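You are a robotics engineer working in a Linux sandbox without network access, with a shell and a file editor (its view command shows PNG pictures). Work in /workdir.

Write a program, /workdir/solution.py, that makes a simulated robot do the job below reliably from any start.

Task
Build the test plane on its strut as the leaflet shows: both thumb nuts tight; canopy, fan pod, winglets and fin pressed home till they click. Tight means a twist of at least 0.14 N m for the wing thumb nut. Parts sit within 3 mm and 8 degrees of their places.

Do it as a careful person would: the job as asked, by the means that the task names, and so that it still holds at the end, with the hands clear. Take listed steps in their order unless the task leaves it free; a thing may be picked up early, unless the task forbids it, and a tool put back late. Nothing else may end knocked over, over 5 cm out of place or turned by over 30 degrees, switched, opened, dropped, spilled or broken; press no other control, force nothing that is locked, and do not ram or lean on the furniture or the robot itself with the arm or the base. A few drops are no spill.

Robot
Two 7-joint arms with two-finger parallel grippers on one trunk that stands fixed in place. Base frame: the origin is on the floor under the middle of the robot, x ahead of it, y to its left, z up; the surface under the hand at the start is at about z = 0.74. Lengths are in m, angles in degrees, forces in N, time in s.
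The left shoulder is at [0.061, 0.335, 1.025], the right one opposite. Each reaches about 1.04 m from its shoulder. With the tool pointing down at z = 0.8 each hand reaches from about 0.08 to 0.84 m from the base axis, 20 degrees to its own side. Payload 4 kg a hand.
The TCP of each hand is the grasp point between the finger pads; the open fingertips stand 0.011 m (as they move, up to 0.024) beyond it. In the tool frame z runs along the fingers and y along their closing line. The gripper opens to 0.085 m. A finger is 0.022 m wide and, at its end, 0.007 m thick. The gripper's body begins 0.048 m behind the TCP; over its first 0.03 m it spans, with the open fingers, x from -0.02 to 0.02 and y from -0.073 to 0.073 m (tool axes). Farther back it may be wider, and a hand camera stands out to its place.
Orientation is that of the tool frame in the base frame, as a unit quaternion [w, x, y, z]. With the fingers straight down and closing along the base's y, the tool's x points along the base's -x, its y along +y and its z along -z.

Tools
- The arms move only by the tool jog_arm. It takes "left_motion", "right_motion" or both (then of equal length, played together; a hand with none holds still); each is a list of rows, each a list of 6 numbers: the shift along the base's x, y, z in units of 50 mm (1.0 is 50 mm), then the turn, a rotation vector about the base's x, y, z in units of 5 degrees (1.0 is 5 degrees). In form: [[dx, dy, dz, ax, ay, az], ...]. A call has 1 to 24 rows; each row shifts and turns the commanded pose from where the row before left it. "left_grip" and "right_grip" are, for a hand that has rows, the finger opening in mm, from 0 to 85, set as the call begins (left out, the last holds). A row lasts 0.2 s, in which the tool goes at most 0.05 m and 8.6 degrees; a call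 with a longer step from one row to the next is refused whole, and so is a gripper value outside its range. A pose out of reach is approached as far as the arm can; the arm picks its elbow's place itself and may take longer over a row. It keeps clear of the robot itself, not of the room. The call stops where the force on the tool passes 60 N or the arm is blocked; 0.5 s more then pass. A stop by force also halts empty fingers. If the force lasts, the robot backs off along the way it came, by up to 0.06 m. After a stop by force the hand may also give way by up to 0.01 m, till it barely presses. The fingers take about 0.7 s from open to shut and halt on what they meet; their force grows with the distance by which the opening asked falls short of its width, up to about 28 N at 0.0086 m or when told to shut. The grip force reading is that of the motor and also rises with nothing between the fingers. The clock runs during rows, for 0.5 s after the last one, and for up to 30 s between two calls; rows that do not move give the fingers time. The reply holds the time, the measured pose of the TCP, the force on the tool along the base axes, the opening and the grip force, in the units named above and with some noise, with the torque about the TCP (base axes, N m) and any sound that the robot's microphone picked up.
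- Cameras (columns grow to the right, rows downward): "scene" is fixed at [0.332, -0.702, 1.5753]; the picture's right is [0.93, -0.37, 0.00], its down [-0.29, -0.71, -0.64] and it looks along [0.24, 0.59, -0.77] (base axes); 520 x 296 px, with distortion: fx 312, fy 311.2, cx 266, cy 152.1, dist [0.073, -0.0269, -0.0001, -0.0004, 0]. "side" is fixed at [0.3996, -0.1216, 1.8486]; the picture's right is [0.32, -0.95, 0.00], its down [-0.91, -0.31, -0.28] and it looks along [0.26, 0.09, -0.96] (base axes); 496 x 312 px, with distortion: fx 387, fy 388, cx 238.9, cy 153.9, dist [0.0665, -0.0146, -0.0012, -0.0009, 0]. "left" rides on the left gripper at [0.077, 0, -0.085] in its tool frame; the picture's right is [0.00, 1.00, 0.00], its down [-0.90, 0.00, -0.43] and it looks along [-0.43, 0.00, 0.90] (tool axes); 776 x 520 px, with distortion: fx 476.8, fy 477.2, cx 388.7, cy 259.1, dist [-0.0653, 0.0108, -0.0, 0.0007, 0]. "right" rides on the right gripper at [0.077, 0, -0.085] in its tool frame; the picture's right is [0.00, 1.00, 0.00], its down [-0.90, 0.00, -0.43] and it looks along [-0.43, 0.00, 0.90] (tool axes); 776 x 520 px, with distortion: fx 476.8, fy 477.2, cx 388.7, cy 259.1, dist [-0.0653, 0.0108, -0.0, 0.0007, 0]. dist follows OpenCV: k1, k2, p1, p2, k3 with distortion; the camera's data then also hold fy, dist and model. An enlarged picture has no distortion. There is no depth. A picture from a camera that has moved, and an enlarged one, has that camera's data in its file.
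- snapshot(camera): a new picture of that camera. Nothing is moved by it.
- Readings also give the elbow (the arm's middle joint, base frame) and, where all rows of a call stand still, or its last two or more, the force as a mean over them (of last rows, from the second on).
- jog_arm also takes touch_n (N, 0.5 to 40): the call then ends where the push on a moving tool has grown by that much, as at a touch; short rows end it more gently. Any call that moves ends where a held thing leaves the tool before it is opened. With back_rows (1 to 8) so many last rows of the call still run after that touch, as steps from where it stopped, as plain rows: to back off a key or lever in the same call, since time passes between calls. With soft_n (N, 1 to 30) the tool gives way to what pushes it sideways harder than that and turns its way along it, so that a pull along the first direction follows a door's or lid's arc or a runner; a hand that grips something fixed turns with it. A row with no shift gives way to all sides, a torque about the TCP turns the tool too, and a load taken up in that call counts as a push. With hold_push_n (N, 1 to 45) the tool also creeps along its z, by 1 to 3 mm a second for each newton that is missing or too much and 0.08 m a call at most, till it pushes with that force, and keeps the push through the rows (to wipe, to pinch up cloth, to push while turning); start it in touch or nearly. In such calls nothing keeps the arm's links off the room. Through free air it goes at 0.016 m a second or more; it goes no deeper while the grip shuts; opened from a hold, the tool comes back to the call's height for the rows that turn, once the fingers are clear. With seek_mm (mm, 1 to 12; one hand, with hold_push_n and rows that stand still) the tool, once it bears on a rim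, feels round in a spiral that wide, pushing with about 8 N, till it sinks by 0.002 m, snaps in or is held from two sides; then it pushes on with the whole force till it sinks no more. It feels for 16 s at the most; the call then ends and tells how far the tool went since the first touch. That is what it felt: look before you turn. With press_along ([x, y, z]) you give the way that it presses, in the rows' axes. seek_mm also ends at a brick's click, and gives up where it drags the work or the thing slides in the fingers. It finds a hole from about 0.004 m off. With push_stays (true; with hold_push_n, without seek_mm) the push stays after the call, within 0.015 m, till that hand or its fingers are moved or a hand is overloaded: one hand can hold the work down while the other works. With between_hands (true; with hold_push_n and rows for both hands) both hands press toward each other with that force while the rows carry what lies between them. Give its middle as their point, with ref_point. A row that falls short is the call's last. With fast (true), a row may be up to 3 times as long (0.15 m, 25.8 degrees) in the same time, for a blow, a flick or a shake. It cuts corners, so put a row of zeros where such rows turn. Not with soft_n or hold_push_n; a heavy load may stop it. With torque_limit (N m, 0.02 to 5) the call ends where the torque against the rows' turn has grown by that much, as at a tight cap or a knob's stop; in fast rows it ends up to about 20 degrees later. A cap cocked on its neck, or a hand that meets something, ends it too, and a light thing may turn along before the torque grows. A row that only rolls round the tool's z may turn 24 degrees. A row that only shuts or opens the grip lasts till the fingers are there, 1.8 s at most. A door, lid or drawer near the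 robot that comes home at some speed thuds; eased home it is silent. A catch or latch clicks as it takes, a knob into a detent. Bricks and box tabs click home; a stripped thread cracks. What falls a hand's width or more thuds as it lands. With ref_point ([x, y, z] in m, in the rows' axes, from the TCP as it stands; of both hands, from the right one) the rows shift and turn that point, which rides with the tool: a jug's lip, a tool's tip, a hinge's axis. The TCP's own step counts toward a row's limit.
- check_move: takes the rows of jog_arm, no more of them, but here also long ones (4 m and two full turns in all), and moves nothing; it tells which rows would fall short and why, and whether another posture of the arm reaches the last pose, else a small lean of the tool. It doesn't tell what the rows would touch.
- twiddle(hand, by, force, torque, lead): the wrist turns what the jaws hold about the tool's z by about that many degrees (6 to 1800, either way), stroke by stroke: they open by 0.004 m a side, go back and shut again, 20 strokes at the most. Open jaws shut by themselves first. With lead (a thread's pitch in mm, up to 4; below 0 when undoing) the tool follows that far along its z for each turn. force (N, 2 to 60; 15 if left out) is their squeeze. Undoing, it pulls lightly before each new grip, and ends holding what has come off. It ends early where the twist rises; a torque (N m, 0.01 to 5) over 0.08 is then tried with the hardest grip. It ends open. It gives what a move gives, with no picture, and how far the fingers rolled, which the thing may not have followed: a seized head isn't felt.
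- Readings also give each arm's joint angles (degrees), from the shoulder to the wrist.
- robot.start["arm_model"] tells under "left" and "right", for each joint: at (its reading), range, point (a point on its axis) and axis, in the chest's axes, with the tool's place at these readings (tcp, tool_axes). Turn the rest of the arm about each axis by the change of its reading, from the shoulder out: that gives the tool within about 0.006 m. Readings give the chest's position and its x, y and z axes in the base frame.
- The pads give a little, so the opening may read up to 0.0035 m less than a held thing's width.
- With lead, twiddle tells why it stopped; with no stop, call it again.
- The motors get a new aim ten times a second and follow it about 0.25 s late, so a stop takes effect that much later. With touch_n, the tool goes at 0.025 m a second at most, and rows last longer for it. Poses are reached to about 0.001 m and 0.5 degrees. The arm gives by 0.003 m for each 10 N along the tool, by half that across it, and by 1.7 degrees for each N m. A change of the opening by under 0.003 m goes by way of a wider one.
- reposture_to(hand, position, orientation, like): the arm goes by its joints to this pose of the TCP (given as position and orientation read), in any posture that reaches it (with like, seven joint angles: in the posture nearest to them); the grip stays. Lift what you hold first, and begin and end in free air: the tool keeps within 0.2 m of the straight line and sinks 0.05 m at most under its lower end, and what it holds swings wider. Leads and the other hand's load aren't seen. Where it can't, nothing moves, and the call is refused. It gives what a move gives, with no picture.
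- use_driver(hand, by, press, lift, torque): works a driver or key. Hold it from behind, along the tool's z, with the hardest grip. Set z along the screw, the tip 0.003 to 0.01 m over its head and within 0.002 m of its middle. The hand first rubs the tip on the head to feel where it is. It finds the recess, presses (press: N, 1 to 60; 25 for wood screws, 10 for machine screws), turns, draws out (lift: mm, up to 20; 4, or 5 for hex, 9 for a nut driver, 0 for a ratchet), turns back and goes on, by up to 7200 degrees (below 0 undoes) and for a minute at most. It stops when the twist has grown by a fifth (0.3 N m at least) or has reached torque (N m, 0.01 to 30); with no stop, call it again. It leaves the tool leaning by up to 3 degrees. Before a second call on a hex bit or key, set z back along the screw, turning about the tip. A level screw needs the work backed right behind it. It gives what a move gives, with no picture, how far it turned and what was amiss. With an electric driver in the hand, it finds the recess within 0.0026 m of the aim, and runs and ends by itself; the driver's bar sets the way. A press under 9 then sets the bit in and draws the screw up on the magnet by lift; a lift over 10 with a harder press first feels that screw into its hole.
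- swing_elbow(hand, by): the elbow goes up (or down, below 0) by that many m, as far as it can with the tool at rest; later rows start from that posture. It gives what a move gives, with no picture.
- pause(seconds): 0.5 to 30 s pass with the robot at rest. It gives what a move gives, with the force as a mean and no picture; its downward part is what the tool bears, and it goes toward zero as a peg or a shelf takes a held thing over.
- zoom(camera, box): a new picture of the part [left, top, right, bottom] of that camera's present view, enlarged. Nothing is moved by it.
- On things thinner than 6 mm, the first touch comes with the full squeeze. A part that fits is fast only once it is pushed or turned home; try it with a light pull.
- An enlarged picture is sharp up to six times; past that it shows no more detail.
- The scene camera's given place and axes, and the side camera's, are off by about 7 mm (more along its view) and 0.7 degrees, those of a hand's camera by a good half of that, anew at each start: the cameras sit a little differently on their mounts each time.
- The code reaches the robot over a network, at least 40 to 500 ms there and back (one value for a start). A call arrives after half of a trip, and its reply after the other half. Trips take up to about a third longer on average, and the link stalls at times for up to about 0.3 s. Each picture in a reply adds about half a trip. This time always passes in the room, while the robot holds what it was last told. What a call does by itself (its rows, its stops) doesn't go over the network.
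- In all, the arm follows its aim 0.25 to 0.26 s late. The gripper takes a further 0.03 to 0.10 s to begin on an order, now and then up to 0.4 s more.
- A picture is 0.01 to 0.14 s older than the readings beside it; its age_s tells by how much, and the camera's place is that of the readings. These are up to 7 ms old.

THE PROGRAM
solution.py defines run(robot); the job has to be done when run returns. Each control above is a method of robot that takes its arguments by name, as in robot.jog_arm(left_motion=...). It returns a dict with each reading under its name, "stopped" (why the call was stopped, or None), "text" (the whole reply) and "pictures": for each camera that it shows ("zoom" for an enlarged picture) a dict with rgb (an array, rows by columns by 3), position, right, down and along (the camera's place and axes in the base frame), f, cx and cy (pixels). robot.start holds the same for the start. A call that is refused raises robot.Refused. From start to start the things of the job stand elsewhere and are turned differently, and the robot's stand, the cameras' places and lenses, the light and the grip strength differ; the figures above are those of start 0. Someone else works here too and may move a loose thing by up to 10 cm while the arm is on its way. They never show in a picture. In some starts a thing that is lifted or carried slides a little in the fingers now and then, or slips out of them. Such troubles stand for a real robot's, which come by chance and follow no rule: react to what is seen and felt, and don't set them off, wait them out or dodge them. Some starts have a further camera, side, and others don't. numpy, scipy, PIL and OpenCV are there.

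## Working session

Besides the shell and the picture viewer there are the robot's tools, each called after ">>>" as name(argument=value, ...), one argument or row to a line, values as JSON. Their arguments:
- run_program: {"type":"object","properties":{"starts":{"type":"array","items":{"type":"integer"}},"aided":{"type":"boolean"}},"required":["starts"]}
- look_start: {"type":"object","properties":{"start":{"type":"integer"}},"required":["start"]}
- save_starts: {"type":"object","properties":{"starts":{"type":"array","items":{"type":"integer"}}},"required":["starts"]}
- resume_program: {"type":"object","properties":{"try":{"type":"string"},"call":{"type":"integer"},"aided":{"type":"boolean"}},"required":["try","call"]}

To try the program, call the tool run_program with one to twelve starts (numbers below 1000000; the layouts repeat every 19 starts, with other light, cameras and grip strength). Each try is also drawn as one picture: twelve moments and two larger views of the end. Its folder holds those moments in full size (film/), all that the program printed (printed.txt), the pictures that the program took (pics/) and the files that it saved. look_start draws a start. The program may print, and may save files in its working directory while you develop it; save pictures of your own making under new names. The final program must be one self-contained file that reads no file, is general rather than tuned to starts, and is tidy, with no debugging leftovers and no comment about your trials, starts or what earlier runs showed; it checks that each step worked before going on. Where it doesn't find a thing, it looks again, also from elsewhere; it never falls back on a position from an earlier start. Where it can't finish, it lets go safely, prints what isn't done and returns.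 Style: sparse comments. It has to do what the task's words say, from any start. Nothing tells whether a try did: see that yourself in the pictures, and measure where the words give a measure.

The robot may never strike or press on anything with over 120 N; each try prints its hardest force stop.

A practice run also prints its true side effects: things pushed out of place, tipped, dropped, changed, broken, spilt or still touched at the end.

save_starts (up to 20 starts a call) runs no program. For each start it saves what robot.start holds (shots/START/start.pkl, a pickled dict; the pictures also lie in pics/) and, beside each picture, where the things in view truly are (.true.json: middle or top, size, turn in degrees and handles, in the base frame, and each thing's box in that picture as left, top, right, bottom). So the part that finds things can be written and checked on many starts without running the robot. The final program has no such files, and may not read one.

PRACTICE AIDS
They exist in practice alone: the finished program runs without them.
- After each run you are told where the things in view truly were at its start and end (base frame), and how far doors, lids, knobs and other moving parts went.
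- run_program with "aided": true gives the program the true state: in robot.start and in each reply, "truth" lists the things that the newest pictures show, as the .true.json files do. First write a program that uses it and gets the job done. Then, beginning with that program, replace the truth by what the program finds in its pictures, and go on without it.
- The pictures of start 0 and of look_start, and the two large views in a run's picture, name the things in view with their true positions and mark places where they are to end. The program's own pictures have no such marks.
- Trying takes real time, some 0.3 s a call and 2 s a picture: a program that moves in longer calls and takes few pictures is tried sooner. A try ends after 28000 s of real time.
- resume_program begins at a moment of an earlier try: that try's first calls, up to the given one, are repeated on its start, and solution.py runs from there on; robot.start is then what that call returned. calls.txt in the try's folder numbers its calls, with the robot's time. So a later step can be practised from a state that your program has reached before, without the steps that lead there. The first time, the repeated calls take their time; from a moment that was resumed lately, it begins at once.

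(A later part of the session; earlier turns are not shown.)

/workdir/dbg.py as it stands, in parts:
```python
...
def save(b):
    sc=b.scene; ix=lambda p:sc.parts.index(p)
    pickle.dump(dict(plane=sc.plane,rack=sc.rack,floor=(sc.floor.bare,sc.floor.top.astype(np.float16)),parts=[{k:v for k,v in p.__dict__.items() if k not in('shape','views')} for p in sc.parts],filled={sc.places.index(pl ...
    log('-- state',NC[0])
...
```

```bash
cd /workdir; for s in 74 75 76 77 78 79 80 81; do echo "--- $s"; grep -n '!!\|relay\|PRESS\|FOUND\|DRAG\|TOP' runs/038_start$s/log.txt | cut -c1-190; done
```

```text
--- 74
563:!! TROUBLE the fan pod has moved
564:!! step the fan pod has moved
619:!! NOT IDENTIFIED fan pod [589.8 255.9 750.1] up [0. 0. 1.] tilt 0 score 0.03 alike 0.32 2.9s true ([0.757, -0.447, 0.763], -8.0, 0)
639:== FOUND fan pod [ 756.6 -446.8  764.2] up [-0.02  0.02  1.  ] tilt 1 score 0.86 alike 0.94 7.0s true ([0.757, -0.447, 0.763], -8.0, 0)
--- 75
296:== MOVE thumb nut left relay w20 sqTrue tilt 0/0 cost 0.0 from [696.6  78.9 740. ] [-0.  0.  0.] to [400.  80. 740.] [0. 0. 0.]
395:!! TROUBLE the fingers missed the thumb nut
396:!! step the fingers missed the thumb nut
413:== FOUND thumb nut [381.3  13.2 745.9] up [ 0. -0.  1.] tilt 0 score 0.78 alike 0.91 6.1s true ([0.381, 0.012, 0.746], 126.0, 0)
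--- 76
157:!! TROUBLE the servo has moved
158:!! step the servo has moved
188:== FOUND servo [ 528.6 -204.6  755. ] up [-0. -0.  1.] tilt 0 score 0.83 alike 0.80 5.8s true ([0.529, -0.204, 0.755], -107.0, 0)
219:== MOVE servo right relay w12 sqTrue tilt 30/30 cost 1.1 from [ 727.6 -217.2  740.3] [-98.3  -0.    0. ] to [460. -80. 740.] [-90.   0.   0.]
327:== MOVE fan pod right relay w50 sqFalse tilt 0/0 cost 1.3 from [ 726.  -135.2  740. ] [-134.2   -0.     0. ] to [440.5 -60.3 740. ] [150.  -0.   0.]
--- 77
86:== FOUND nose weight [ 530.2 -337.3  751. ] up [-0.  0.  1.] tilt 0 score 0.71 alike 0.81 7.7s true ([0.53, -0.336, 0.751], 60.0, 0)
149:== MOVE receiver right relay w23 sqFalse tilt 0/0 cost 1.6 from [715.9 -99.8 740.2] [52.3  0.   0. ] to [440.  20. 740.] [30.  0.  0.]
304:== MOVE tailplane left relay w40 sqTrue tilt 0/0 cost 0.0 from [669.6 386.9 741.1] [98. -0.  0.] to [420. -80. 740.] [0. 0. 0.]
369:== MOVE fan pod right relay w30 sqTrue tilt 0/0 cost 0.0 from [585.5 -56.  740.3] [-147.8   -0.    -0. ] to [440.3 -60.5 740. ] [120.   0.   0.]
392:== MOVE thumb nut right relay w20 sqTrue tilt 15/15 cost 0.5 from [777.7 -30.5 739.9] [-0. -0.  0.] to [440.  40. 740.] [120.   0.   0.]
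633:   hold winglet !! SLID [-0.2 -0.3 -0.7] [-1.5  0.4 -0.4] true ([0.9, 0.3, -0.0], 2, 0)
--- 78
224:== MOVE canopy left relay w38 sqFalse tilt 14/14 cost 1.8 from [700.1 555.5 739.8] [92.8  0.   0. ] to [400. 200. 740.] [0. 0. 0.]
254:!! TROUBLE the fingers missed the canopy
255:!! step the fingers missed the canopy
272:== FOUND canopy [347.1 144.1 750.8] up [ 0. -0.  1.] tilt 0 score 0.91 alike 0.91 5.4s true ([0.347, 0.144, 0.752], 179.0, 0)
315:== MOVE tailplane left relay w36 sqFalse tilt 24/24 cost 2.5 from [666.5 773.1 751.1] [116.5 -33.5  -0.1] to [398.8 180.  751.2] [-180.   -33.5   -0.1]
326:!! TROUBLE the fingers missed the tailplane
327:!! step the fingers missed the tailplane
349:== MOVE tailplane left relay w40 sqTrue tilt 10/10 cost 0.9 from [671.3 758.6 740.3] [-70.1  -0.    0. ] to [400. 120. 740.] [120.   0.   0.]
359:!! TROUBLE the fingers missed the tailplane
360:!! step the fingers missed the tailplane
382:== MOVE tailplane left relay w40 sqTrue tilt 25/25 cost 1.8 from [671.2 758.6 740.3] [-70.1   0.   -0. ] to [400. 120. 740.] [150.   0.   0.]
398:!! TROUBLE a part slipped out of the fingers
399:!! step a part slipped out of the fingers
417:== FOUND tailplane [411.   95.7 742.4] up [-0.  0.  1.] tilt 0 score 0.86 alike 0.95 5.6s true ([0.411, 0.095, 0.742], 143.0, 180)
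431:== MOVE thumb nut left relay w20 sqTrue tilt 15/15 cost 0.5 from [661.6 314.5 740. ] [-0. -0.  0.] to [480. 260. 740.] [0. 0. 0.]
546:!! TROUBLE a part slipped out of the fingers
547:!! step a part slipped out of the fingers
573:!! NOT SITS thumb nut False ([0.537, 0.353, 0.746], -156.0, 0)
574:!! NOT DONE thumb nut
591:== FOUND thumb nut [536.8 353.2 745.8] up [ 0. -0.  1.] tilt 0 score 0.89 alike 0.93 3.9s true ([0.537, 0.353, 0.746], -156.0, 0)
--- 79
77:!! TROUBLE the fingers missed the nose weight
78:!! step the fingers missed the nose weight
96:== FOUND nose weight [ 646.7 -219.   751. ] up [-0. -0.  1.] tilt 0 score 0.73 alike 0.92 5.0s true ([0.648, -0.22, 0.751], -6.0, 0)
329:== MOVE thumb nut left relay w20 sqTrue tilt 0/0 cost 0.0 from [515.1  24.  740. ] [-0.  0. -0.] to [420. 180. 740.] [0. 0. 0.]
428:!! TROUBLE a part slipped out of the fingers
429:!! step a part slipped out of the fingers
448:== FOUND thumb nut [ 651.3 -383.5  745.9] up [0. 0. 1.] tilt 0 score 0.72 alike 0.90 5.9s true ([0.652, -0.383, 0.746], 124.0, 0)
--- 80
191:== MOVE servo right relay w32 sqTrue tilt 10/10 cost 1.5 from [ 816.7 -436.2  740.1] [-113.1    0.     0. ] to [ 380. -100.  740.] [-30.   0.   0.]
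288:== MOVE tailplane left relay w40 sqTrue tilt 0/0 cost 1.1 from [673.6 284.7 740.8] [91.3 -0.   0. ] to [380. -80. 740.] [120.   0.   0.]
300:!! TROUBLE the fingers missed the tailplane
301:!! step the fingers missed the tailplane
318:== FOUND tailplane [737.2 331.5 743.2] up [0. 0. 1.] tilt 0 score 0.95 alike 0.81 5.1s true ([0.737, 0.331, 0.742], -98.0, 0)
333:== MOVE tailplane left relay w40 sqTrue tilt 15/15 cost 0.5 from [737.1 331.7 740.4] [81.7  0.   0. ] to [380. -80. 740.] [-90.   0.   0.]
375:!! TROUBLE a part slipped out of the fingers
376:!! step a part slipped out of the fingers
395:== FOUND tailplane [498.8  48.3 760.2] up [1. 0. 0.] tilt 90 score 0.78 alike 0.97 5.3s true ([0.499, 0.048, 0.76], -32.0, 90)
405:== DRAG tailplane left [499.9  46.5 759.8] [-54.4 -89.7   6.5] to [539.9  46.5 759.8] [-54.4 -89.7   6.5] tool [498.1  48.7 807.3] [  0.   0. 180.]
430:== FOUND tailplane [515.   38.  743.1] up [-0. -0.  1.] tilt 0 score 0.94 alike 0.96 5.7s true ([0.515, 0.038, 0.742], 132.0, 0)
444:== MOVE tailplane left relay w40 sqTrue tilt 0/0 cost 0.6 from [514.7  37.9 740.8] [-48.   0.   0.] to [ 440. -240.  740.] [0. 0. 0.]
513:== MOVE thumb nut right relay w20 sqTrue tilt 0/0 cost 0.0 from [ 536.3 -123.8  740.1] [ 0.  0. -0.] to [ 400. -120.  740.] [0. 0. 0.]
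535:== MOVE fan pod right relay w30 sqTrue tilt 0/0 cost 0.0 from [522.  -54.7 740.1] [68.1 -0.  -0. ] to [ 439.4 -220.   740. ] [0. 0. 0.]
542:!! TROUBLE the fan pod has moved
543:!! step the fan pod has moved
562:== FOUND fan pod [580.9 -67.8 759.9] up [ 0.01 -0.75 -0.66] tilt 131 score 0.86 alike 0.92 8.4s true ([0.581, -0.068, 0.76], -82.0, 135)
816:!! step no way to take the fan pod
833:== FOUND fan pod [581.  -67.7 760.3] up [ 0.01 -0.75 -0.66] tilt 132 score 0.83 alike 0.92 8.2s true ([0.581, -0.068, 0.76], -82.0, 135)
834:!! step no way to take the fan pod
851:== FOUND fan pod [581.  -67.7 760.3] up [ 0.01 -0.75 -0.66] tilt 132 score 0.83 alike 0.92 8.1s true ([0.581, -0.068, 0.76], -82.0, 135)
852:!! step no way to take the fan pod
869:== FOUND fan pod [581.1 -67.5 760.6] up [ 0.01 -0.74 -0.67] tilt 132 score 0.79 alike 0.92 8.0s true ([0.581, -0.068, 0.76], -82.0, 135)
870:!! step no way to take the fan pod
887:== FOUND fan pod [581.  -67.8 760.2] up [ 0.01 -0.75 -0.66] tilt 132 score 0.80 alike 0.92 8.1s true ([0.581, -0.068, 0.76], -82.0, 135)
888:!! step no way to take the fan pod
905:== FOUND fan pod [581.1 -67.6 760.2] up [ 0.01 -0.75 -0.66] tilt 132 score 0.80 alike 0.92 8.2s true ([0.581, -0.068, 0.76], -82.0, 135)
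906:!! step no way to take the fan pod
--- 81
64:== MOVE nose weight right relay w22 sqTrue tilt 10/10 cost 1.1 from [ 707.4 -116.5  740.2] [134.9  -0.   -0. ] to [440. 100. 740.] [120.   0.   0.]
121:== MOVE battery right relay w44 sqTrue tilt 10/10 cost 0.8 from [748.6 -25.  740.1] [108.2   0.   -0. ] to [440.  40. 740.] [-150.    0.    0.]
180:== MOVE receiver right relay w14 sqTrue tilt 5/5 cost 0.7 from [ 645.6 -125.8  740.4] [150.7   0.    0. ] to [460.  20. 740.] [-150.    0.    0.]
```

```bash
cd /workdir && sed -n 305,402p runs/038_start78/log.txt | cut -c1-200
```

```text
#185 t408 jog_ l motion=4 grip=85.0 -> [624.9 784.5 969.8] tilt15 F [0.7, 0.0, 0.3] w85.3 J [ 23. -66.]
#186 t410 repo l  -> [623.6 785.1 970.2] tilt15 F [-0.4, 0.4, 1.1] w85.3 J [  1. -72.]
#187 t412 jog_ l motion=4 -> [623.7 786.3 880. ] tilt15 F [-0.3, 0.6, 0.1] w85.3 J [  1. -70.]
#188 picture v188 zoom
#189 t418 jog_ l motion=24 grip=85.0 -> [660.5 728.7 969.8] tilt10 F [0.3, -0.2, 0.3] w85.3 J [-3. 79.]
#190 t419 jog_ l motion=2 grip=85.0 -> [665.3 724.8 970. ] tilt12 F [0.4, 0.4, 0.2] w85.3 J [-6. 93.]
#191 t420 jog_ l motion=4 -> [666.2 724.2 880.5] tilt12 F [0.0, -0.5, -1.0] w85.3 J [-6. 90.]
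#192 picture v192 zoom
   fit either_end tailplane score 0.94 n591 moved [-0.1 -0.6 -1.6] [-1.2 -3.2  0.5]
   fit either_end tailplane score 0.54 n587 moved [-0.  -0.   0.1] [-0.1  0.2 -0. ]
== MOVE tailplane left relay w36 sqFalse tilt 24/24 cost 2.5 from [666.5 773.1 751.1] [116.5 -33.5  -0.1] to [398.8 180.  751.2] [-180.   -33.5   -0.1]
#193 t426 jog_ l motion=15 grip=50.0 -> [644.9 740.3 970.2] tilt24 F [0.6, -0.8, -1.3] w50.5 J [10.  5.]
#194 t428 jog_ l motion=6 -> [645.4 739.3 837.2] tilt24 F [0.4, -0.5, 0.0] w50.5 J [11.  2.]
#195 picture v195 zoom
   fit check tailplane score 0.87 n932 moved [-0.  0.  0.] [-0. -0.  0.]
   alike 0.93 4485
#196 t432 jog_ l touch_n=4 motion=9 -> [658.7 764.1 776.3] tilt24 F [-0.2, 0.3, -0.6] w50.5 J [10.  3.]
#197 t433 jog_ l touch_n=4 motion=2 -> [660.1 764.9 772.3] tilt24 F [-0.4, -0.8, 0.3] w50.5 J [10.  3.]
#198 t435 jog_ l motion=3 grip=0.0 -> [662.6 763.6 776.4] tilt24 F [2.2, -2.1, 4.8] w4.9 J [10.  3.]
#199 t437 jog_ l motion=1 grip=50.0 -> [662.3 763.6 776.2] tilt24 F [0.1, 0.3, 0.0] w49.5 J [10.  3.]
#200 t438 jog_ l motion=6 -> [645.4 739.9 836.5] tilt24 F [-0.5, 0.3, -0.6] w49.5 J [10.  3.]
!! TROUBLE the fingers missed the tailplane
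!! step the fingers missed the tailplane
-- state 200
#201 t441 jog_ l motion=8 grip=85.0 -> [656.9 762.5 970. ] tilt19 F [0.5, 0.1, -0.1] w85.1 J [-7. 40.]
#202 t442 jog_ l motion=3 -> [657.2 762.2 933.9] tilt19 F [0.5, -0.4, -0.9] w85.1 J [-7. 41.]
#203 picture v203 wide
  sightings tailplane 2 0 [] true ([0.671, 0.758, 0.742], 110.0, 180)
#204 t446 jog_ l motion=14 grip=85.0 -> [629.5 794.7 970.4] tilt15 F [-0.6, 0.7, 0.1] w85.1 J [ 12. -46.]
#205 t448 jog_ l motion=3 -> [629.2 793.6 929.1] tilt15 F [0.1, -0.6, 0.5] w85.1 J [ 12. -45.]
#206 picture v206 wide
  recognise tailplane 2 () {} [671.4 758.5 740.2] [-70.2   0.   -0. ] 0.6s
  sightings tailplane 2 2 [[671.0, 760.0, 741.0]] true ([0.671, 0.758, 0.742], 110.0, 180)
#207 t455 jog_ l motion=23 grip=85.0 -> [667.5 711.7 969.4] tilt12 F [1.1, 0.9, -0.4] w85.1 J [  2. 100.]
#208 t457 jog_ l motion=5 -> [668.2 710.6 867.3] tilt12 F [0.0, 0.2, 1.1] w85.1 J [ 2. 98.]
#209 picture v209 zoom
#210 t463 jog_ l motion=24 grip=85.0 -> [637.6 767.8 969.2] tilt12 F [-0.3, 0.5, 0.0] w85.1 J [  6. -52.]
#211 t464 jog_ l motion=2 grip=85.0 -> [633.8 774.1 969.8] tilt15 F [-0.1, -0.6, -0.4] w85.1 J [  9. -65.]
#212 t466 jog_ l motion=5 -> [634.3 775.  869.8] tilt15 F [0.7, 0.0, -0.2] w85.1 J [  8. -62.]
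#213 picture v213 zoom
   fit either_end tailplane score 0.94 n678 moved [-0.  -0.1  0.1] [0. 0. 0.]
   fit either_end tailplane score 0.93 n678 moved [-0.   0.   0.3] [ 0. -0.  0.]
   fit either_end tailplane score 0.50 n678 moved [-0.  0.  0.] [0.1 0.  0.1]
   fit either_end tailplane score 0.50 n678 moved [ 0.  -0.   0.2] [ 0.   0.  -0.1]
== MOVE tailplane left relay w40 sqTrue tilt 10/10 cost 0.9 from [671.3 758.6 740.3] [-70.1  -0.    0. ] to [400. 120. 740.] [120.   0.   0.]
#214 t471 jog_ l motion=15 grip=54.0 -> [646.6 749.8 969.8] tilt10 F [0.0, -0.8, -0.5] w54.4 J [ 2. 17.]
#215 t472 jog_ l motion=6 -> [646.5 749.2 833.1] tilt10 F [-1.5, -0.3, 0.2] w54.4 J [ 1. 19.]
#216 picture v216 zoom
   fit check tailplane score 0.94 n928 moved [-0.   0.1  0. ] [ 0.1  0.  -0. ]
   fit check tailplane score 0.94 n928 moved [-0.   0.   0.2] [ 0. -0.  0.]
   alike 0.94 4665
#217 t477 jog_ l touch_n=4 motion=9 -> [656.1 753.7 771.6] tilt10 F [0.1, -0.7, 0.6] w54.4 J [ 1. 19.] stopped in row 9 (left hand): TOUCH; 
#218 t478 jog_ l motion=1 grip=54.0 -> [656.1 753.7 771.7] tilt10 F [0.7, 0.5, -0.4] w54.4 J [ 1. 19.]
#219 t480 jog_ l motion=5 -> [646.  748.4 834. ] tilt10 F [0.2, 0.8, 0.6] w54.4 J [ 1. 19.]
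!! TROUBLE the fingers missed the tailplane
!! step the fingers missed the tailplane
-- state 219
#220 t482 jog_ l motion=7 grip=85.0 -> [660.7 748.8 970. ] tilt19 F [-0.4, 0.4, -0.6] w85.2 J [-6. 40.]
#221 t483 jog_ l motion=3 -> [660.8 748.5 933.3] tilt19 F [0.3, 0.8, 0.4] w85.2 J [-6. 41.]
#222 picture v222 wide
  sightings tailplane 2 0 [] true ([0.671, 0.758, 0.742], 110.0, 180)
#223 t488 jog_ l motion=14 grip=85.0 -> [632.9 783.6 971.1] tilt15 F [0.3, -0.2, -0.6] w85.2 J [ 14. -46.]
#224 t489 jog_ l motion=3 -> [632.  784.3 927.4] tilt15 F [0.1, 0.0, -0.1] w85.2 J [ 14. -45.]
#225 picture v225 wide
  recognise tailplane 2 () {} [671.4 758.6 740.4] [-70.1   0.   -0. ] 0.6s
  sightings tailplane 2 2 [[671.0, 760.0, 741.0]] true ([0.671, 0.758, 0.742], 110.0, 180)
#226 t496 jog_ l motion=23 grip=85.0 -> [667.3 712.3 970.5] tilt12 F [1.0, -0.5, -0.9] w85.2 J [  4. 100.]
#227 t498 jog_ l motion=5 -> [668.2 710.9 867. ] tilt12 F [0.6, 0.6, -0.1] w85.2 J [ 3. 99.]
#228 picture v228 zoom
#229 t504 jog_ l motion=24 grip=85.0 -> [636.7 768.1 970.3] tilt12 F [0.8, 0.3, -0.4] w85.2 J [  7. -52.]
#230 t505 jog_ l motion=2 grip=85.0 -> [632.7 774.8 970.4] tilt14 F [0.0, -1.0, -0.4] w85.2 J [ 10. -65.]
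#231 t507 jog_ l motion=5 -> [633.6 774.5 870.2] tilt14 F [-0.2, 0.1, -0.3] w85.2 J [ 10. -62.]
#232 picture v232 zoom
   fit either_end tailplane score 0.94 n678 moved [ 0.  -0.2  0. ] [ 0.   0.1 -0. ]
   fit either_end tailplane score 0.93 n678 moved [-0.   0.   0.3] [-0.  0.  0.]
   fit either_end tailplane score 0.49 n678 moved [-0.  0.  0.] [ 0.1 -0.1  0. ]
   fit either_end tailplane score 0.48 n678 moved [ 0.  -0.   0.3] [ 0.   0.  -0.1]
== MOVE tailplane left relay w40 sqTrue tilt 25/25 cost 1.8 from [671.2 758.6 740.3] [-70.1   0.   -0. ] to [400. 120. 740.] [150.   0.   0.]
#233 t512 jog_ l motion=15 grip=54.0 -> [617.7 740.  970.8] tilt25 F [-0.4, -0.3, 0.2] w54.7 J [-9. 21.]
#234 t514 jog_ l motion=6 -> [618.1 738.5 829.5] tilt25 F [-1.3, 0.1, -1.1] w54.7 J [-10.  23.]
#235 picture v235 zoom
   fit check tailplane score 0.92 n928 moved [-0.1  0.   0. ] [-0.   0.1  0. ]
   fit check tailplane score 0.91 n928 moved [-0.   0.   0.3] [-0. -0.  0.]
   alike 0.94 4712
#236 t518 jog_ l touch_n=4 motion=9 -> [644.2 748.8 768.5] tilt25 F [-0.4, 0.1, -0.1] w54.7 J [-8. 23.]
#237 t519 jog_ l touch_n=4 motion=2 -> [646.7 749.  763.8] tilt25 F [0.0, 0.2, 0.5] w54.7 J [-8. 23.]
#238 t520 jog_ l motion=1 -> [644.9 749.5 764.2] tilt25 F [0.2, -0.8, -0.5] w54.7 J [-8. 23.]
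#239 t521 jog_ l motion=1 -> [644.1 748.5 764.2] tilt25 F [0.7, 0.4, 0.3] w54.7 J [-8. 23.]
#240 t523 jog_ l motion=3 grip=0.0 -> [644.  748.7 765.3] tilt25 F [0.6, -0.4, 1.7] w39.2 J [-8. 23.]
#241 t528 jog_ l motion=24 -> [443.9 213.2 970.1] tilt25 F [0.7, 0.0, 0.8] w39.2 J [-54.  92.]
#242 t530 jog_ l motion=2 -> [416.  146.7 971.8] tilt25 F [0.0, 0.1, 0.7] w39.2 J [-57.  94.]
#243 t533 repo l  -> [415.2 146.2 970.1] tilt25 F [-0.2, 1.1, -0.7] w39.2 J [ -0. 122.]
#244 t536 jog_ l motion=8 -> [415.3 146.8 789.9] tilt25 F [-1.0, 0.7, -0.3] w0.0 J [ -3. 136.] stopped in row 8 (left hand): the held thing left the tool; 
!! TROUBLE a part slipped out of the fingers
!! step a part slipped out of the fingers
-- state 244
#245 t541 jog_ l motion=22 grip=85.0 -> [416.3 145.7 970. ] tilt15 F [-0.4, -0.5, -0.5] w85.2 J [ 39. -30.]
#246 t544 repo l  -> [417.5 146.8 970. ] tilt15 F [-0.2, 0.2, 0.9] w85.2 J [  3. -40.]
```

```bash
cd /workdir && sed -n 533,575p runs/038_start80/log.txt | cut -c1-200; ls runs/038_start80/state*
```

```text
   alike 0.87 371
-- state 340
== MOVE fan pod right relay w30 sqTrue tilt 0/0 cost 0.0 from [522.  -54.7 740.1] [68.1 -0.  -0. ] to [ 439.4 -220.   740. ] [0. 0. 0.]
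#341 t678 jog_ r motion=15 grip=44.0 -> [521.5 -56.2 972. ] tilt0 F [0.1, 0.2, 0.1] w43.6 J [-25.  27.]
#342 t680 repo r  -> [521.  -56.6 970. ] tilt0 F [0.0, 0.6, 0.1] w43.6 J [-1. 37.]
#343 t682 jog_ r motion=5 -> [522.9 -57.8 856.3] tilt0 F [0.1, -1.1, -0.1] w43.6 J [-2. 37.]
#344 picture v344 zoom
   fit check fan pod score 0.00 n165 moved [0. 0. 0.] [0. 0. 0.]
   alike 0.0 1909
!! TROUBLE the fan pod has moved
!! step the fan pod has moved
-- state 344
#345 t686 jog_ r motion=13 grip=85.0 -> [524. -55. 971.] tilt15 F [0.7, 0.4, 0.3] w84.7 J [ 18. -32.]
#346 t687 repo r  -> [524.4 -54.9 970.4] tilt15 F [0.1, -0.3, -0.1] w84.7 J [  1. -41.]
#347 t688 jog_ r motion=3 -> [523.4 -54.7 932.7] tilt15 F [0.4, 1.1, -0.8] w84.7 J [  1. -42.]
#348 picture v348 wide
  sightings fan pod 3 0 [[581.0, -74.0, 748.0]] true ([0.581, -0.068, 0.76], -82.0, 135)
  guesses [581. -74. 748.] [[0.89, 0.89], [0.89, 0.89]] 0.7s
#349 t693 jog_ r motion=14 grip=85.0 -> [583.  -48.4 968.6] tilt5 F [-0.5, 0.1, 0.1] w84.7 J [-21.  51.]
#350 t694 repo r  -> [581.9 -50.2 970. ] tilt5 F [0.8, -0.6, 0.3] w84.7 J [-1. 59.]
#351 t696 jog_ r motion=5 -> [581.7 -51.1 873.1] tilt5 F [0.4, -0.3, 0.2] w84.7 J [-2. 57.]
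#352 picture v352 zoom
#353 t702 jog_ r motion=24 grip=85.0 -> [573.3 -91.8 970.6] tilt5 F [0.1, -0.6, 0.5] w84.7 J [ 31. -83.]
#354 t704 jog_ r motion=5 grip=85.0 -> [ 571.1 -101.6  970.6] tilt5 F [0.5, -0.2, -1.1] w84.7 J [  42. -117.]
#355 t706 repo r  -> [ 570.1 -101.8  970.1] tilt5 F [-0.9, -0.1, -0.2] w84.7 J [   2. -135.]
#356 t708 jog_ r motion=5 -> [ 568.8 -100.   873.1] tilt5 F [0.2, 0.2, 0.0] w84.7 J [   2. -133.]
#357 picture v357 zoom
  sightings fan pod 2 2 [[580.0, -71.0, 757.0]] true ([0.581, -0.068, 0.76], -82.0, 135)
  guesses [580. -71. 757.] [[0.9, 0.88], [0.89, 0.89]] 1.6s
== FOUND fan pod [580.9 -67.8 759.9] up [ 0.01 -0.75 -0.66] tilt 131 score 0.86 alike 0.92 8.4s true ([0.581, -0.068, 0.76], -82.0, 135)
== MOVE wing left mount w18 sqTrue tilt 5/5 cost 0.2 from [624.9 159.1 753.9] [90.1  0.2  0.2] to [ 624.7 -106.   819.8] [90.  0.  0.]
#358 t722 jog_ r motion=18 -> [ 298.2 -330.3 1054.9] tilt0 F [0.9, -0.6, -0.2] w84.7 J [-4.  2.]
#359 t725 jog_ l motion=12 grip=32.0 -> [628.6 161.5 970. ] tilt5 F [-0.1, -0.1, -0.8] w32.2 J [ 19. -95.]
#360 t726 repo l  -> [625.5 165.7 969.9] tilt5 F [0.4, 0.3, 0.8] w32.0 J [   1. -102.]
#361 t728 jog_ l motion=5 -> [627.  166.1 858.7] tilt5 F [0.0, 0.0, 1.0] w32.0 J [   2. -100.]
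#362 picture v362 zoom
   fit check wing score 0.64 n2348 moved [-0.1 -0.1  0.2] [ 0.1 -0.1 -0. ]
   alike 0.95 14642
#363 t732 jog_ l touch_n=4 motion=9 -> [624.9 159.2 794.7] tilt5 F [0.3, 0.4, 0.1] w32.0 J [   2. -100.]
#364 t733 jog_ l touch_n=4 motion=2 -> [625.7 159.2 790. ] tilt5 F [-0.8, 0.0, 0.6] w32.0 J [  2. -99.]
#365 t734 jog_ l motion=3 grip=0.0 -> [625.7 159.2 790.1] tilt5 F [0.0, -0.2, 0.8] w18.1 J [  2. -99.]
#366 t738 jog_ l motion=13 -> [601.3 -87.9 970.3] tilt5 F [0.4, -0.2, -0.4] w18.1 J [   4. -125.]
#367 t739 jog_ l motion=4 -> [ 623.4 -106.5  895.2] tilt5 F [-0.7, -0.2, -0.4] w18.1 J [   4. -125.]
runs/038_start80/state040.pk
runs/038_start80/state060.pk
runs/038_start80/state077.pk
runs/038_start80/state092.pk
runs/038_start80/state111.pk
runs/038_start80/state127.pk
runs/038_start80/state142.pk
runs/038_start80/state165.pk
runs/038_start80/state183.pk
runs/038_start80/state221.pk
runs/038_start80/state233.pk
runs/038_start80/state261.pk
runs/038_start80/state300.pk
runs/038_start80/state317.pk
runs/038_start80/state340.pk
runs/038_start80/state344.pk
runs/038_start80/state373.pk
runs/038_start80/state392.pk
runs/038_start80/state407.pk
runs/038_start80/state460.pk
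runs/038_start80/state504.pk
runs/038_start80/state522.pk
runs/038_start80/state536.pk
runs/038_start80/state547.pk
runs/038_start80/state558.pk
runs/038_start80/state569.pk
runs/038_start80/state580.pk
```

```bash
cd /workdir && for f in runs/03[3-8]*/log.txt; do s=${f#*start}; s=${s%/*}; echo "$f L$((s%19)) $(grep 'MOVE tailplane' $f | head -1 | sed 's/.*mount/mount/; s/.*relay/relay/' | cut -c1-95) | n=$(grep -c 'MOVE tailplane' $f) | $(grep 'SITS tailplane' $f | tail -1 | sed 's/.*(\[//' )"; done | sort -k2,2V | cut -c6-220
```

```text
035_start57/log.txt L0 mount w40 sqTrue tilt 15/15 cost 1.6 from [559.3 302.1 740.8] [113.8   0.    0. ] to [ 675.3 -1 | n=1 | 0.675, -0.189, 0.822], -90.0, 0)
038_start76/log.txt L0 mount w40 sqTrue tilt 15/15 cost 1.6 from [558.6 302.  740.5] [113.9   0.    0. ] to [ 674.9 -1 | n=1 | 0.675, -0.19, 0.822], -90.0, 0)
035_start58/log.txt L1 relay w40 sqTrue tilt 0/0 cost 0.0 from [669.5 387.5 740.8] [97.9 -0.   0. ] to [420. -80. 740. | n=2 | 0.675, -0.19, 0.822], -90.0, 0)
038_start77/log.txt L1 relay w40 sqTrue tilt 0/0 cost 0.0 from [669.6 386.9 741.1] [98. -0.  0.] to [420. -80. 740.] [ | n=2 | 0.675, -0.19, 0.822], -90.0, 0)
035_start59/log.txt L2 mount w40 sqTrue tilt 34/5 cost 0.8 from [666.7 771.7 751.6] [116.4 -33.5  -0.1] to [626.  258. | n=3 | 
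036_start59/log.txt L2 relay w36 sqFalse tilt 24/24 cost 2.5 from [666.5 772.1 751.7] [116.4 -33.4   0. ] to [398.8 20 | n=3 | 0.625, 0.26, 0.822], -89.0, 180)
038_start78/log.txt L2 relay w36 sqFalse tilt 24/24 cost 2.5 from [666.5 773.1 751.1] [116.5 -33.5  -0.1] to [398.8 18 | n=4 | 0.625, 0.26, 0.822], -90.0, 180)
038_start79/log.txt L3 mount w40 sqTrue tilt 15/15 cost 0.9 from [532.8 373.  740.3] [120.4  -0.    0. ] to [ 624.5 -1 | n=1 | 0.625, -0.19, 0.822], -90.0, 0)
035_start61/log.txt L4 relay w40 sqTrue tilt 0/0 cost 1.1 from [673.3 284.2 740.8] [91.2  0.  -0. ] to [380. -80. 740. | n=2 | 0.625, -0.29, 0.822], -89.0, 0)
038_start80/log.txt L4 relay w40 sqTrue tilt 0/0 cost 1.1 from [673.6 284.7 740.8] [91.3 -0.   0. ] to [380. -80. 740. | n=5 | 0.625, -0.29, 0.822], -90.0, 0)
036_start62/log.txt L5 mount w40 sqTrue tilt 10/10 cost 0.4 from [561.3 441.5 740.8] [105.4  -0.    0. ] to [674.7 -90 | n=1 | 0.675, -0.09, 0.822], -90.0, 0)
038_start81/log.txt L5 mount w40 sqTrue tilt 10/10 cost 0.4 from [561.8 441.9 740.9] [105.4   0.   -0. ] to [675.3 -90 | n=1 | 0.675, -0.089, 0.822], -90.0, 0)
035_start63/log.txt L6 relay w40 sqTrue tilt 0/0 cost 0.6 from [632.4 333.9 740.9] [76.6  0.   0. ] to [ 420. -140.  7 | n=2 | 0.675, -0.24, 0.822], -90.0, 0)
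036_start64/log.txt L7 relay w40 sqTrue tilt 5/5 cost 0.2 from [648.8 257.4 755. ] [86.9 -0.3  0. ] to [540.  20. 740. | n=2 | 0.675, -0.29, 0.822], -90.0, 0)
035_start65/log.txt L8 mount w40 sqTrue tilt 25/10 cost 1.1 from [573.8 365.5 748.4] [ 82.4 -22.9  -0. ] to [ 625.5 -1 | n=3 | 0.625, -0.14, 0.822], -90.0, 0)
036_start65/log.txt L8  | n=0 | 
037_start65/log.txt L8 relay w37 sqFalse tilt 19/19 cost 3.3 from [573.8 365.4 748.6] [ 82.4 -22.8  -0.1] to [379.1    | n=4 | 0.625, -0.14, 0.822], -90.0, 0)
036_start66/log.txt L9 mount w40 sqTrue tilt 0/0 cost 0.0 from [648.9 544.1 740.7] [63.3  0.   0. ] to [625.6 -40.6 81 | n=1 | 0.625, -0.04, 0.822], -90.0, 0)
036_start67/log.txt L10 mount w40 sqTrue tilt 10/10 cost 0.5 from [510.4 407.7 740.8] [113.2   0.    0. ] to [ 624.5 -1 | n=3 | 
037_start68/log.txt L11 mount w40 sqTrue tilt 5/5 cost 1.0 from [625.  379.7 749.6] [56.4  4.5  7.5] to [ 625.2 -140.7  | n=1 | 0.625, -0.139, 0.822], -90.0, 0)
037_start69/log.txt L12 mount w40 sqTrue tilt 1/10 cost 0.3 from [733.1 435.6 752.2] [90.2 -0.7 10.6] to [674.7 -89.8 8 | n=1 | 0.675, -0.089, 0.822], -90.0, 0)
033_start51/log.txt L13 mount w40 sqTrue tilt 25/25 cost 1.4 from [712.  318.7 741. ] [64.6 -0.   0. ] to [ 624.6 -240. | n=1 | 0.625, -0.239, 0.822], -90.0, 0)
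037_start70/log.txt L13 mount w40 sqTrue tilt 25/25 cost 1.4 from [712.3 317.9 740.7] [64.7 -0.  -0. ] to [ 624.6 -241. | n=1 | 0.625, -0.239, 0.822], -90.0, 0)
033_start52/log.txt L14 mount w40 sqTrue tilt 15/15 cost 0.9 from [608.  409.5 740.4] [112.9  -0.    0. ] to [ 624.5 -1 | n=1 | 0.625, -0.19, 0.822], -89.0, 0)
034_start52/log.txt L14 mount w40 sqTrue tilt 15/15 cost 0.9 from [607.9 409.4 741.1] [112.8  -0.    0. ] to [ 624.6 -1 | n=1 | 0.625, -0.19, 0.822], -90.0, 0)
037_start71/log.txt L14 mount w40 sqTrue tilt 15/15 cost 0.9 from [607.5 409.  741. ] [112.8  -0.    0. ] to [ 623.6 -1 | n=1 | 0.625, -0.19, 0.822], -90.0, 0)
033_start53/log.txt L15  | n=0 | 
034_start53/log.txt L15 mount w40 sqTrue tilt 17/25 cost 1.0 from [757.  344.2 749.9] [69.9  2.6  7.8] to [ 675.2 -190. | n=1 | 0.675, -0.19, 0.822], -91.0, 0)
037_start73/log.txt L16 mount w40 sqTrue tilt 25/25 cost 1.2 from [575.7 375.1 741. ] [118.8   0.    0. ] to [ 674.9 -1 | n=1 | 0.675, -0.19, 0.822], -90.0, 0)
033_start55/log.txt L17 mount w40 sqTrue tilt 25/25 cost 1.2 from [808.5 341.1 740.8] [77.  0.  0.] to [ 674.7 -190.2   | n=1 | 0.675, -0.19, 0.822], -90.0, 0)
034_start55/log.txt L17 mount w40 sqTrue tilt 25/25 cost 1.2 from [808.7 341.1 740.6] [77. -0.  0.] to [ 674.7 -190.1   | n=1 | 0.675, -0.19, 0.822], -90.0, 0)
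038_start74/log.txt L17 mount w40 sqTrue tilt 25/25 cost 1.2 from [808.8 340.9 740.6] [77. -0.  0.] to [ 675.2 -190.4   | n=1 | 0.675, -0.19, 0.822], -90.0, 0)
033_start56/log.txt L18 mount w40 sqTrue tilt 10/10 cost 0.5 from [620.6 402.  755.3] [95.  -0.1 -0.1] to [ 625.1 -141. | n=1 | 0.625, -0.139, 0.822], -90.0, 0)
038_start75/log.txt L18 mount w40 sqTrue tilt 10/10 cost 0.5 from [620.9 402.8 755.1] [95.  -0.2 -0. ] to [ 625.5 -140. | n=1 | 0.625, -0.14, 0.822], -90.0, 0)
```

```bash
cd /workdir && ls runs/037_start65/v1[5-9]*.jpg runs/037_start65/v2[0-3]*.jpg | tr '\n' ' '; sed -n 283,347p runs/037_start65/log.txt | cut -c1-200;  python3 - <<'E'
from PIL import Image
n=['038_start78/v188','038_start78/v192','038_start78/v195','038_start78/v203','038_start78/v209','038_start78/v216']
ims=[Image.open(f'runs/{x}.jpg').resize((620,416)) for x in n]
W=Image.new('RGB',(1860,832))
for i,m in enumerate(ims): W.paste(m,((i%3)*620,(i//3)*416))
W.save('pics/m.png')
E
```

```text
runs/037_start65/v152.jpg runs/037_start65/v162.jpg runs/037_start65/v169.jpg runs/037_start65/v174.jpg runs/037_start65/v178.jpg runs/037_start65/v186.jpg runs/037_start65/v190.jpg runs/037_start65/v193.jpg runs/037_start65/v198.jpg runs/037_start65/v201.jpg runs/037_start65/v210.jpg runs/037_start65/v214.jpg runs/037_start65/v217.jpg runs/037_start65/v222.jpg runs/037_start65/v226.jpg runs/037_start65/v231.jpg runs/037_start65/v234.jpg #166 t332 jog_ l motion=6 -> [624.5 134.8 916.6] tilt0 F [0.7, -0.4, 0.3] w46.1 J [   3. -108.]
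== DONE canopy
-- state 166
#167 t335 jog_ l motion=9 grip=85.0 -> [577.3 400.3 971.2] tilt5 F [0.1, -0.1, 0.3] w84.7 J [  0. -70.]
#168 t336 jog_ l motion=4 -> [578.4 400.4 882.4] tilt5 F [-0.3, -0.3, 0.0] w84.9 J [  0. -68.]
#169 picture v169 zoom
#170 t342 jog_ l motion=24 grip=85.0 -> [570.1 334.1 970.3] tilt5 F [0.2, -0.7, -0.7] w84.6 J [-37.  62.]
#171 t344 jog_ l motion=2 grip=85.0 -> [570.2 328.2 970.2] tilt5 F [-0.9, 0.6, -0.6] w84.6 J [-40.  75.]
#172 t346 repo l  -> [569.3 328.8 970.1] tilt5 F [-0.2, 0.1, 0.2] w85.3 J [ 1. 93.]
#173 t348 jog_ l motion=4 -> [569.  328.2 880.5] tilt5 F [0.6, 0.0, 0.6] w85.3 J [ 0. 91.]
#174 picture v174 zoom
   fit either_end tailplane score 0.88 n597 moved [-0.7 -0.2 -1.8] [-0.3 -1.3  0.1]
   fit either_end tailplane score 0.53 n593 moved [ 0. -0.  0.] [-0.2 -0.  -0.1]
== MOVE tailplane left relay w37 sqFalse tilt 19/19 cost 3.3 from [573.8 365.4 748.6] [ 82.4 -22.8  -0.1] to [379.1   0.  747.9] [-180.   -22.8   -0.1]
#175 t353 jog_ l motion=13 grip=51.0 -> [578.1 349.2 970.6] tilt19 F [0.0, -0.8, 1.1] w51.5 J [18. 28.]
#176 t354 repo l  -> [577.1 349.4 969.4] tilt18 F [0.1, 0.3, 0.0] w51.5 J [ 0. 18.]
#177 t356 jog_ l motion=6 -> [578.7 350.4 837.7] tilt18 F [-0.4, 0.0, 0.2] w51.5 J [ 3. 14.]
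#178 picture v178 zoom
   fit check tailplane score 0.80 n878 moved [-0.1  0.1 -0.1] [ 0.1  0.1 -0.1]
   alike 0.94 4559
#179 t360 jog_ l touch_n=4 motion=9 -> [596.9 355.5 776.1] tilt18 F [-0.1, -0.4, 0.5] w50.9 J [ 4. 13.]
#180 t361 jog_ l touch_n=4 motion=2 -> [598.3 356.  771.8] tilt18 F [-0.7, 1.0, 0.0] w50.9 J [ 4. 13.]
#181 t363 jog_ l motion=3 grip=0.0 -> [601.9 357.1 780.1] tilt19 F [0.3, 0.3, 12.7] w19.4 J [ 3. 14.]
#182 t365 jog_ l motion=1 grip=51.0 -> [603.6 355.  788.7] tilt19 F [0.1, 0.6, -0.3] w51.1 J [ 2. 14.]
#183 t367 jog_ l motion=6 -> [578.2 349.8 837.7] tilt18 F [-0.6, 0.3, -0.3] w50.6 J [ 2. 14.]
!! TROUBLE the fingers missed the tailplane
!! step the fingers missed the tailplane
-- state 183
#184 t369 jog_ l motion=8 grip=85.0 -> [575.1 366.  970.5] tilt15 F [-0.3, 0.4, -0.7] w84.7 J [1. 7.]
#185 t371 jog_ l motion=3 -> [576.  364.5 933.7] tilt15 F [-0.2, -1.2, 0.5] w84.7 J [1. 7.]
#186 picture v186 wide
  sightings tailplane 2 0 [] true ([0.573, 0.359, 0.742], -110.0, 0)
#187 t374 jog_ l motion=14 grip=85.0 -> [574.3 417.  969.5] tilt0 F [0.7, 0.0, 0.2] w84.7 J [ 24. -70.]
#188 t376 repo l  -> [574.5 417.2 969.9] tilt0 F [1.0, 0.8, 0.0] w84.7 J [  1. -80.]
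#189 t378 jog_ l motion=3 -> [574.4 418.4 925.4] tilt0 F [0.2, -0.1, -0.1] w85.1 J [  1. -80.]
#190 picture v190 wide
  recognise tailplane 2 () {} [573.4 358.4 740.3] [69.6  0.   0. ] 0.4s
  sightings tailplane 2 2 [[573.0, 356.0, 737.0]] true ([0.573, 0.359, 0.742], -110.0, 0)
#191 t380 jog_ l motion=5 grip=85.0 -> [587.  393.1 969.4] tilt5 F [0.5, -0.7, 0.8] w85.1 J [ -5. -61.]
#192 t382 jog_ l motion=5 -> [587.2 394.5 871.8] tilt5 F [0.0, 0.3, -0.2] w84.9 J [ -6. -60.]
#193 picture v193 zoom
#194 t388 jog_ l motion=24 grip=85.0 -> [563.8 330.5 970.4] tilt5 F [-0.1, -0.1, -0.7] w84.9 J [-43.  70.]
#195 t389 jog_ l motion=2 grip=85.0 -> [561.4 325.2 969.3] tilt5 F [0.1, 0.2, -0.9] w84.9 J [-47.  83.]
#196 t391 repo l  -> [560.3 324.1 970.1] tilt5 F [0.8, -0.5, 0.1] w85.3 J [ -1. 105.]
#197 t393 jog_ l motion=5 -> [560.6 324.4 871.6] tilt5 F [0.1, 0.5, 0.0] w84.7 J [ -2. 103.]
#198 picture v198 zoom
   fit either_end tailplane score 0.95 n678 moved [0.6 0.  0.5] [ 0.  -0.1  0. ]
   fit either_end tailplane score 0.94 n678 moved [-0.  -0.   0.7] [ 0. -0.  0.]
   fit either_end tailplane score 0.39 n678 moved [ 0.9 -0.   0.4] [ 0.  6. -0.]
   fit either_end tailplane score 0.49 n678 moved [-1.2  0.   0.6] [ 0. -0.  0.]
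== MOVE tailplane left relay w40 sqFalse tilt 0/0 cost 2.0 from [573.6 359.  740.7] [69.6 -0.   0. ] to [380.  -0. 740.] [150.  -0.   0.]
#199 t398 jog_ l motion=15 grip=54.0 -> [601.6 348.6 969.2] tilt0 F [0.8, 0.2, -0.2] w54.0 J [18. 30.]
#200 t399 jog_ l motion=6 -> [602.3 349.2 834. ] tilt0 F [-0.5, 0.8, -0.2] w54.0 J [17. 34.]
#201 picture v201 zoom
   fit check tailplane score 0.90 n972 moved [-0.   0.   0.1] [ 0.  -0.1 -0. ]
   fit check tailplane score 0.90 n963 moved [-0.   0.   0.7] [0. 0. 0.]
   alike 0.94 4158
#202 t403 jog_ l touch_n=4 motion=9 -> [601.4 349.5 767.8] tilt0 F [0.2, -0.6, -0.5] w54.0 J [15. 35.]
#203 t404 jog_ l touch_n=4 motion=2 -> [601.3 350.6 762.9] tilt0 F [0.3, 0.3, -0.6] w54.0 J [15. 34.]
#204 t405 jog_ l motion=1 -> [602.3 349.3 761.9] tilt0 F [0.1, -0.5, -0.3] w54.0 J [15. 34.]
#205 t407 jog_ l motion=3 grip=0.0 -> [602.2 349.2 762.8] tilt0 F [1.0, 0.1, 0.2] w40.2 J [15. 34.]
#206 t409 jog_ l motion=19 -> [605.7 349.1 906. ] tilt1 F [0.3, 0.2, 4.1] w0.0 J [16. 31.] stopped in row 8 (left hand): the held thing left the tool; 
!! TROUBLE a part slipped out of the fingers
!! step a part slipped out of the fingers
-- state 206
```

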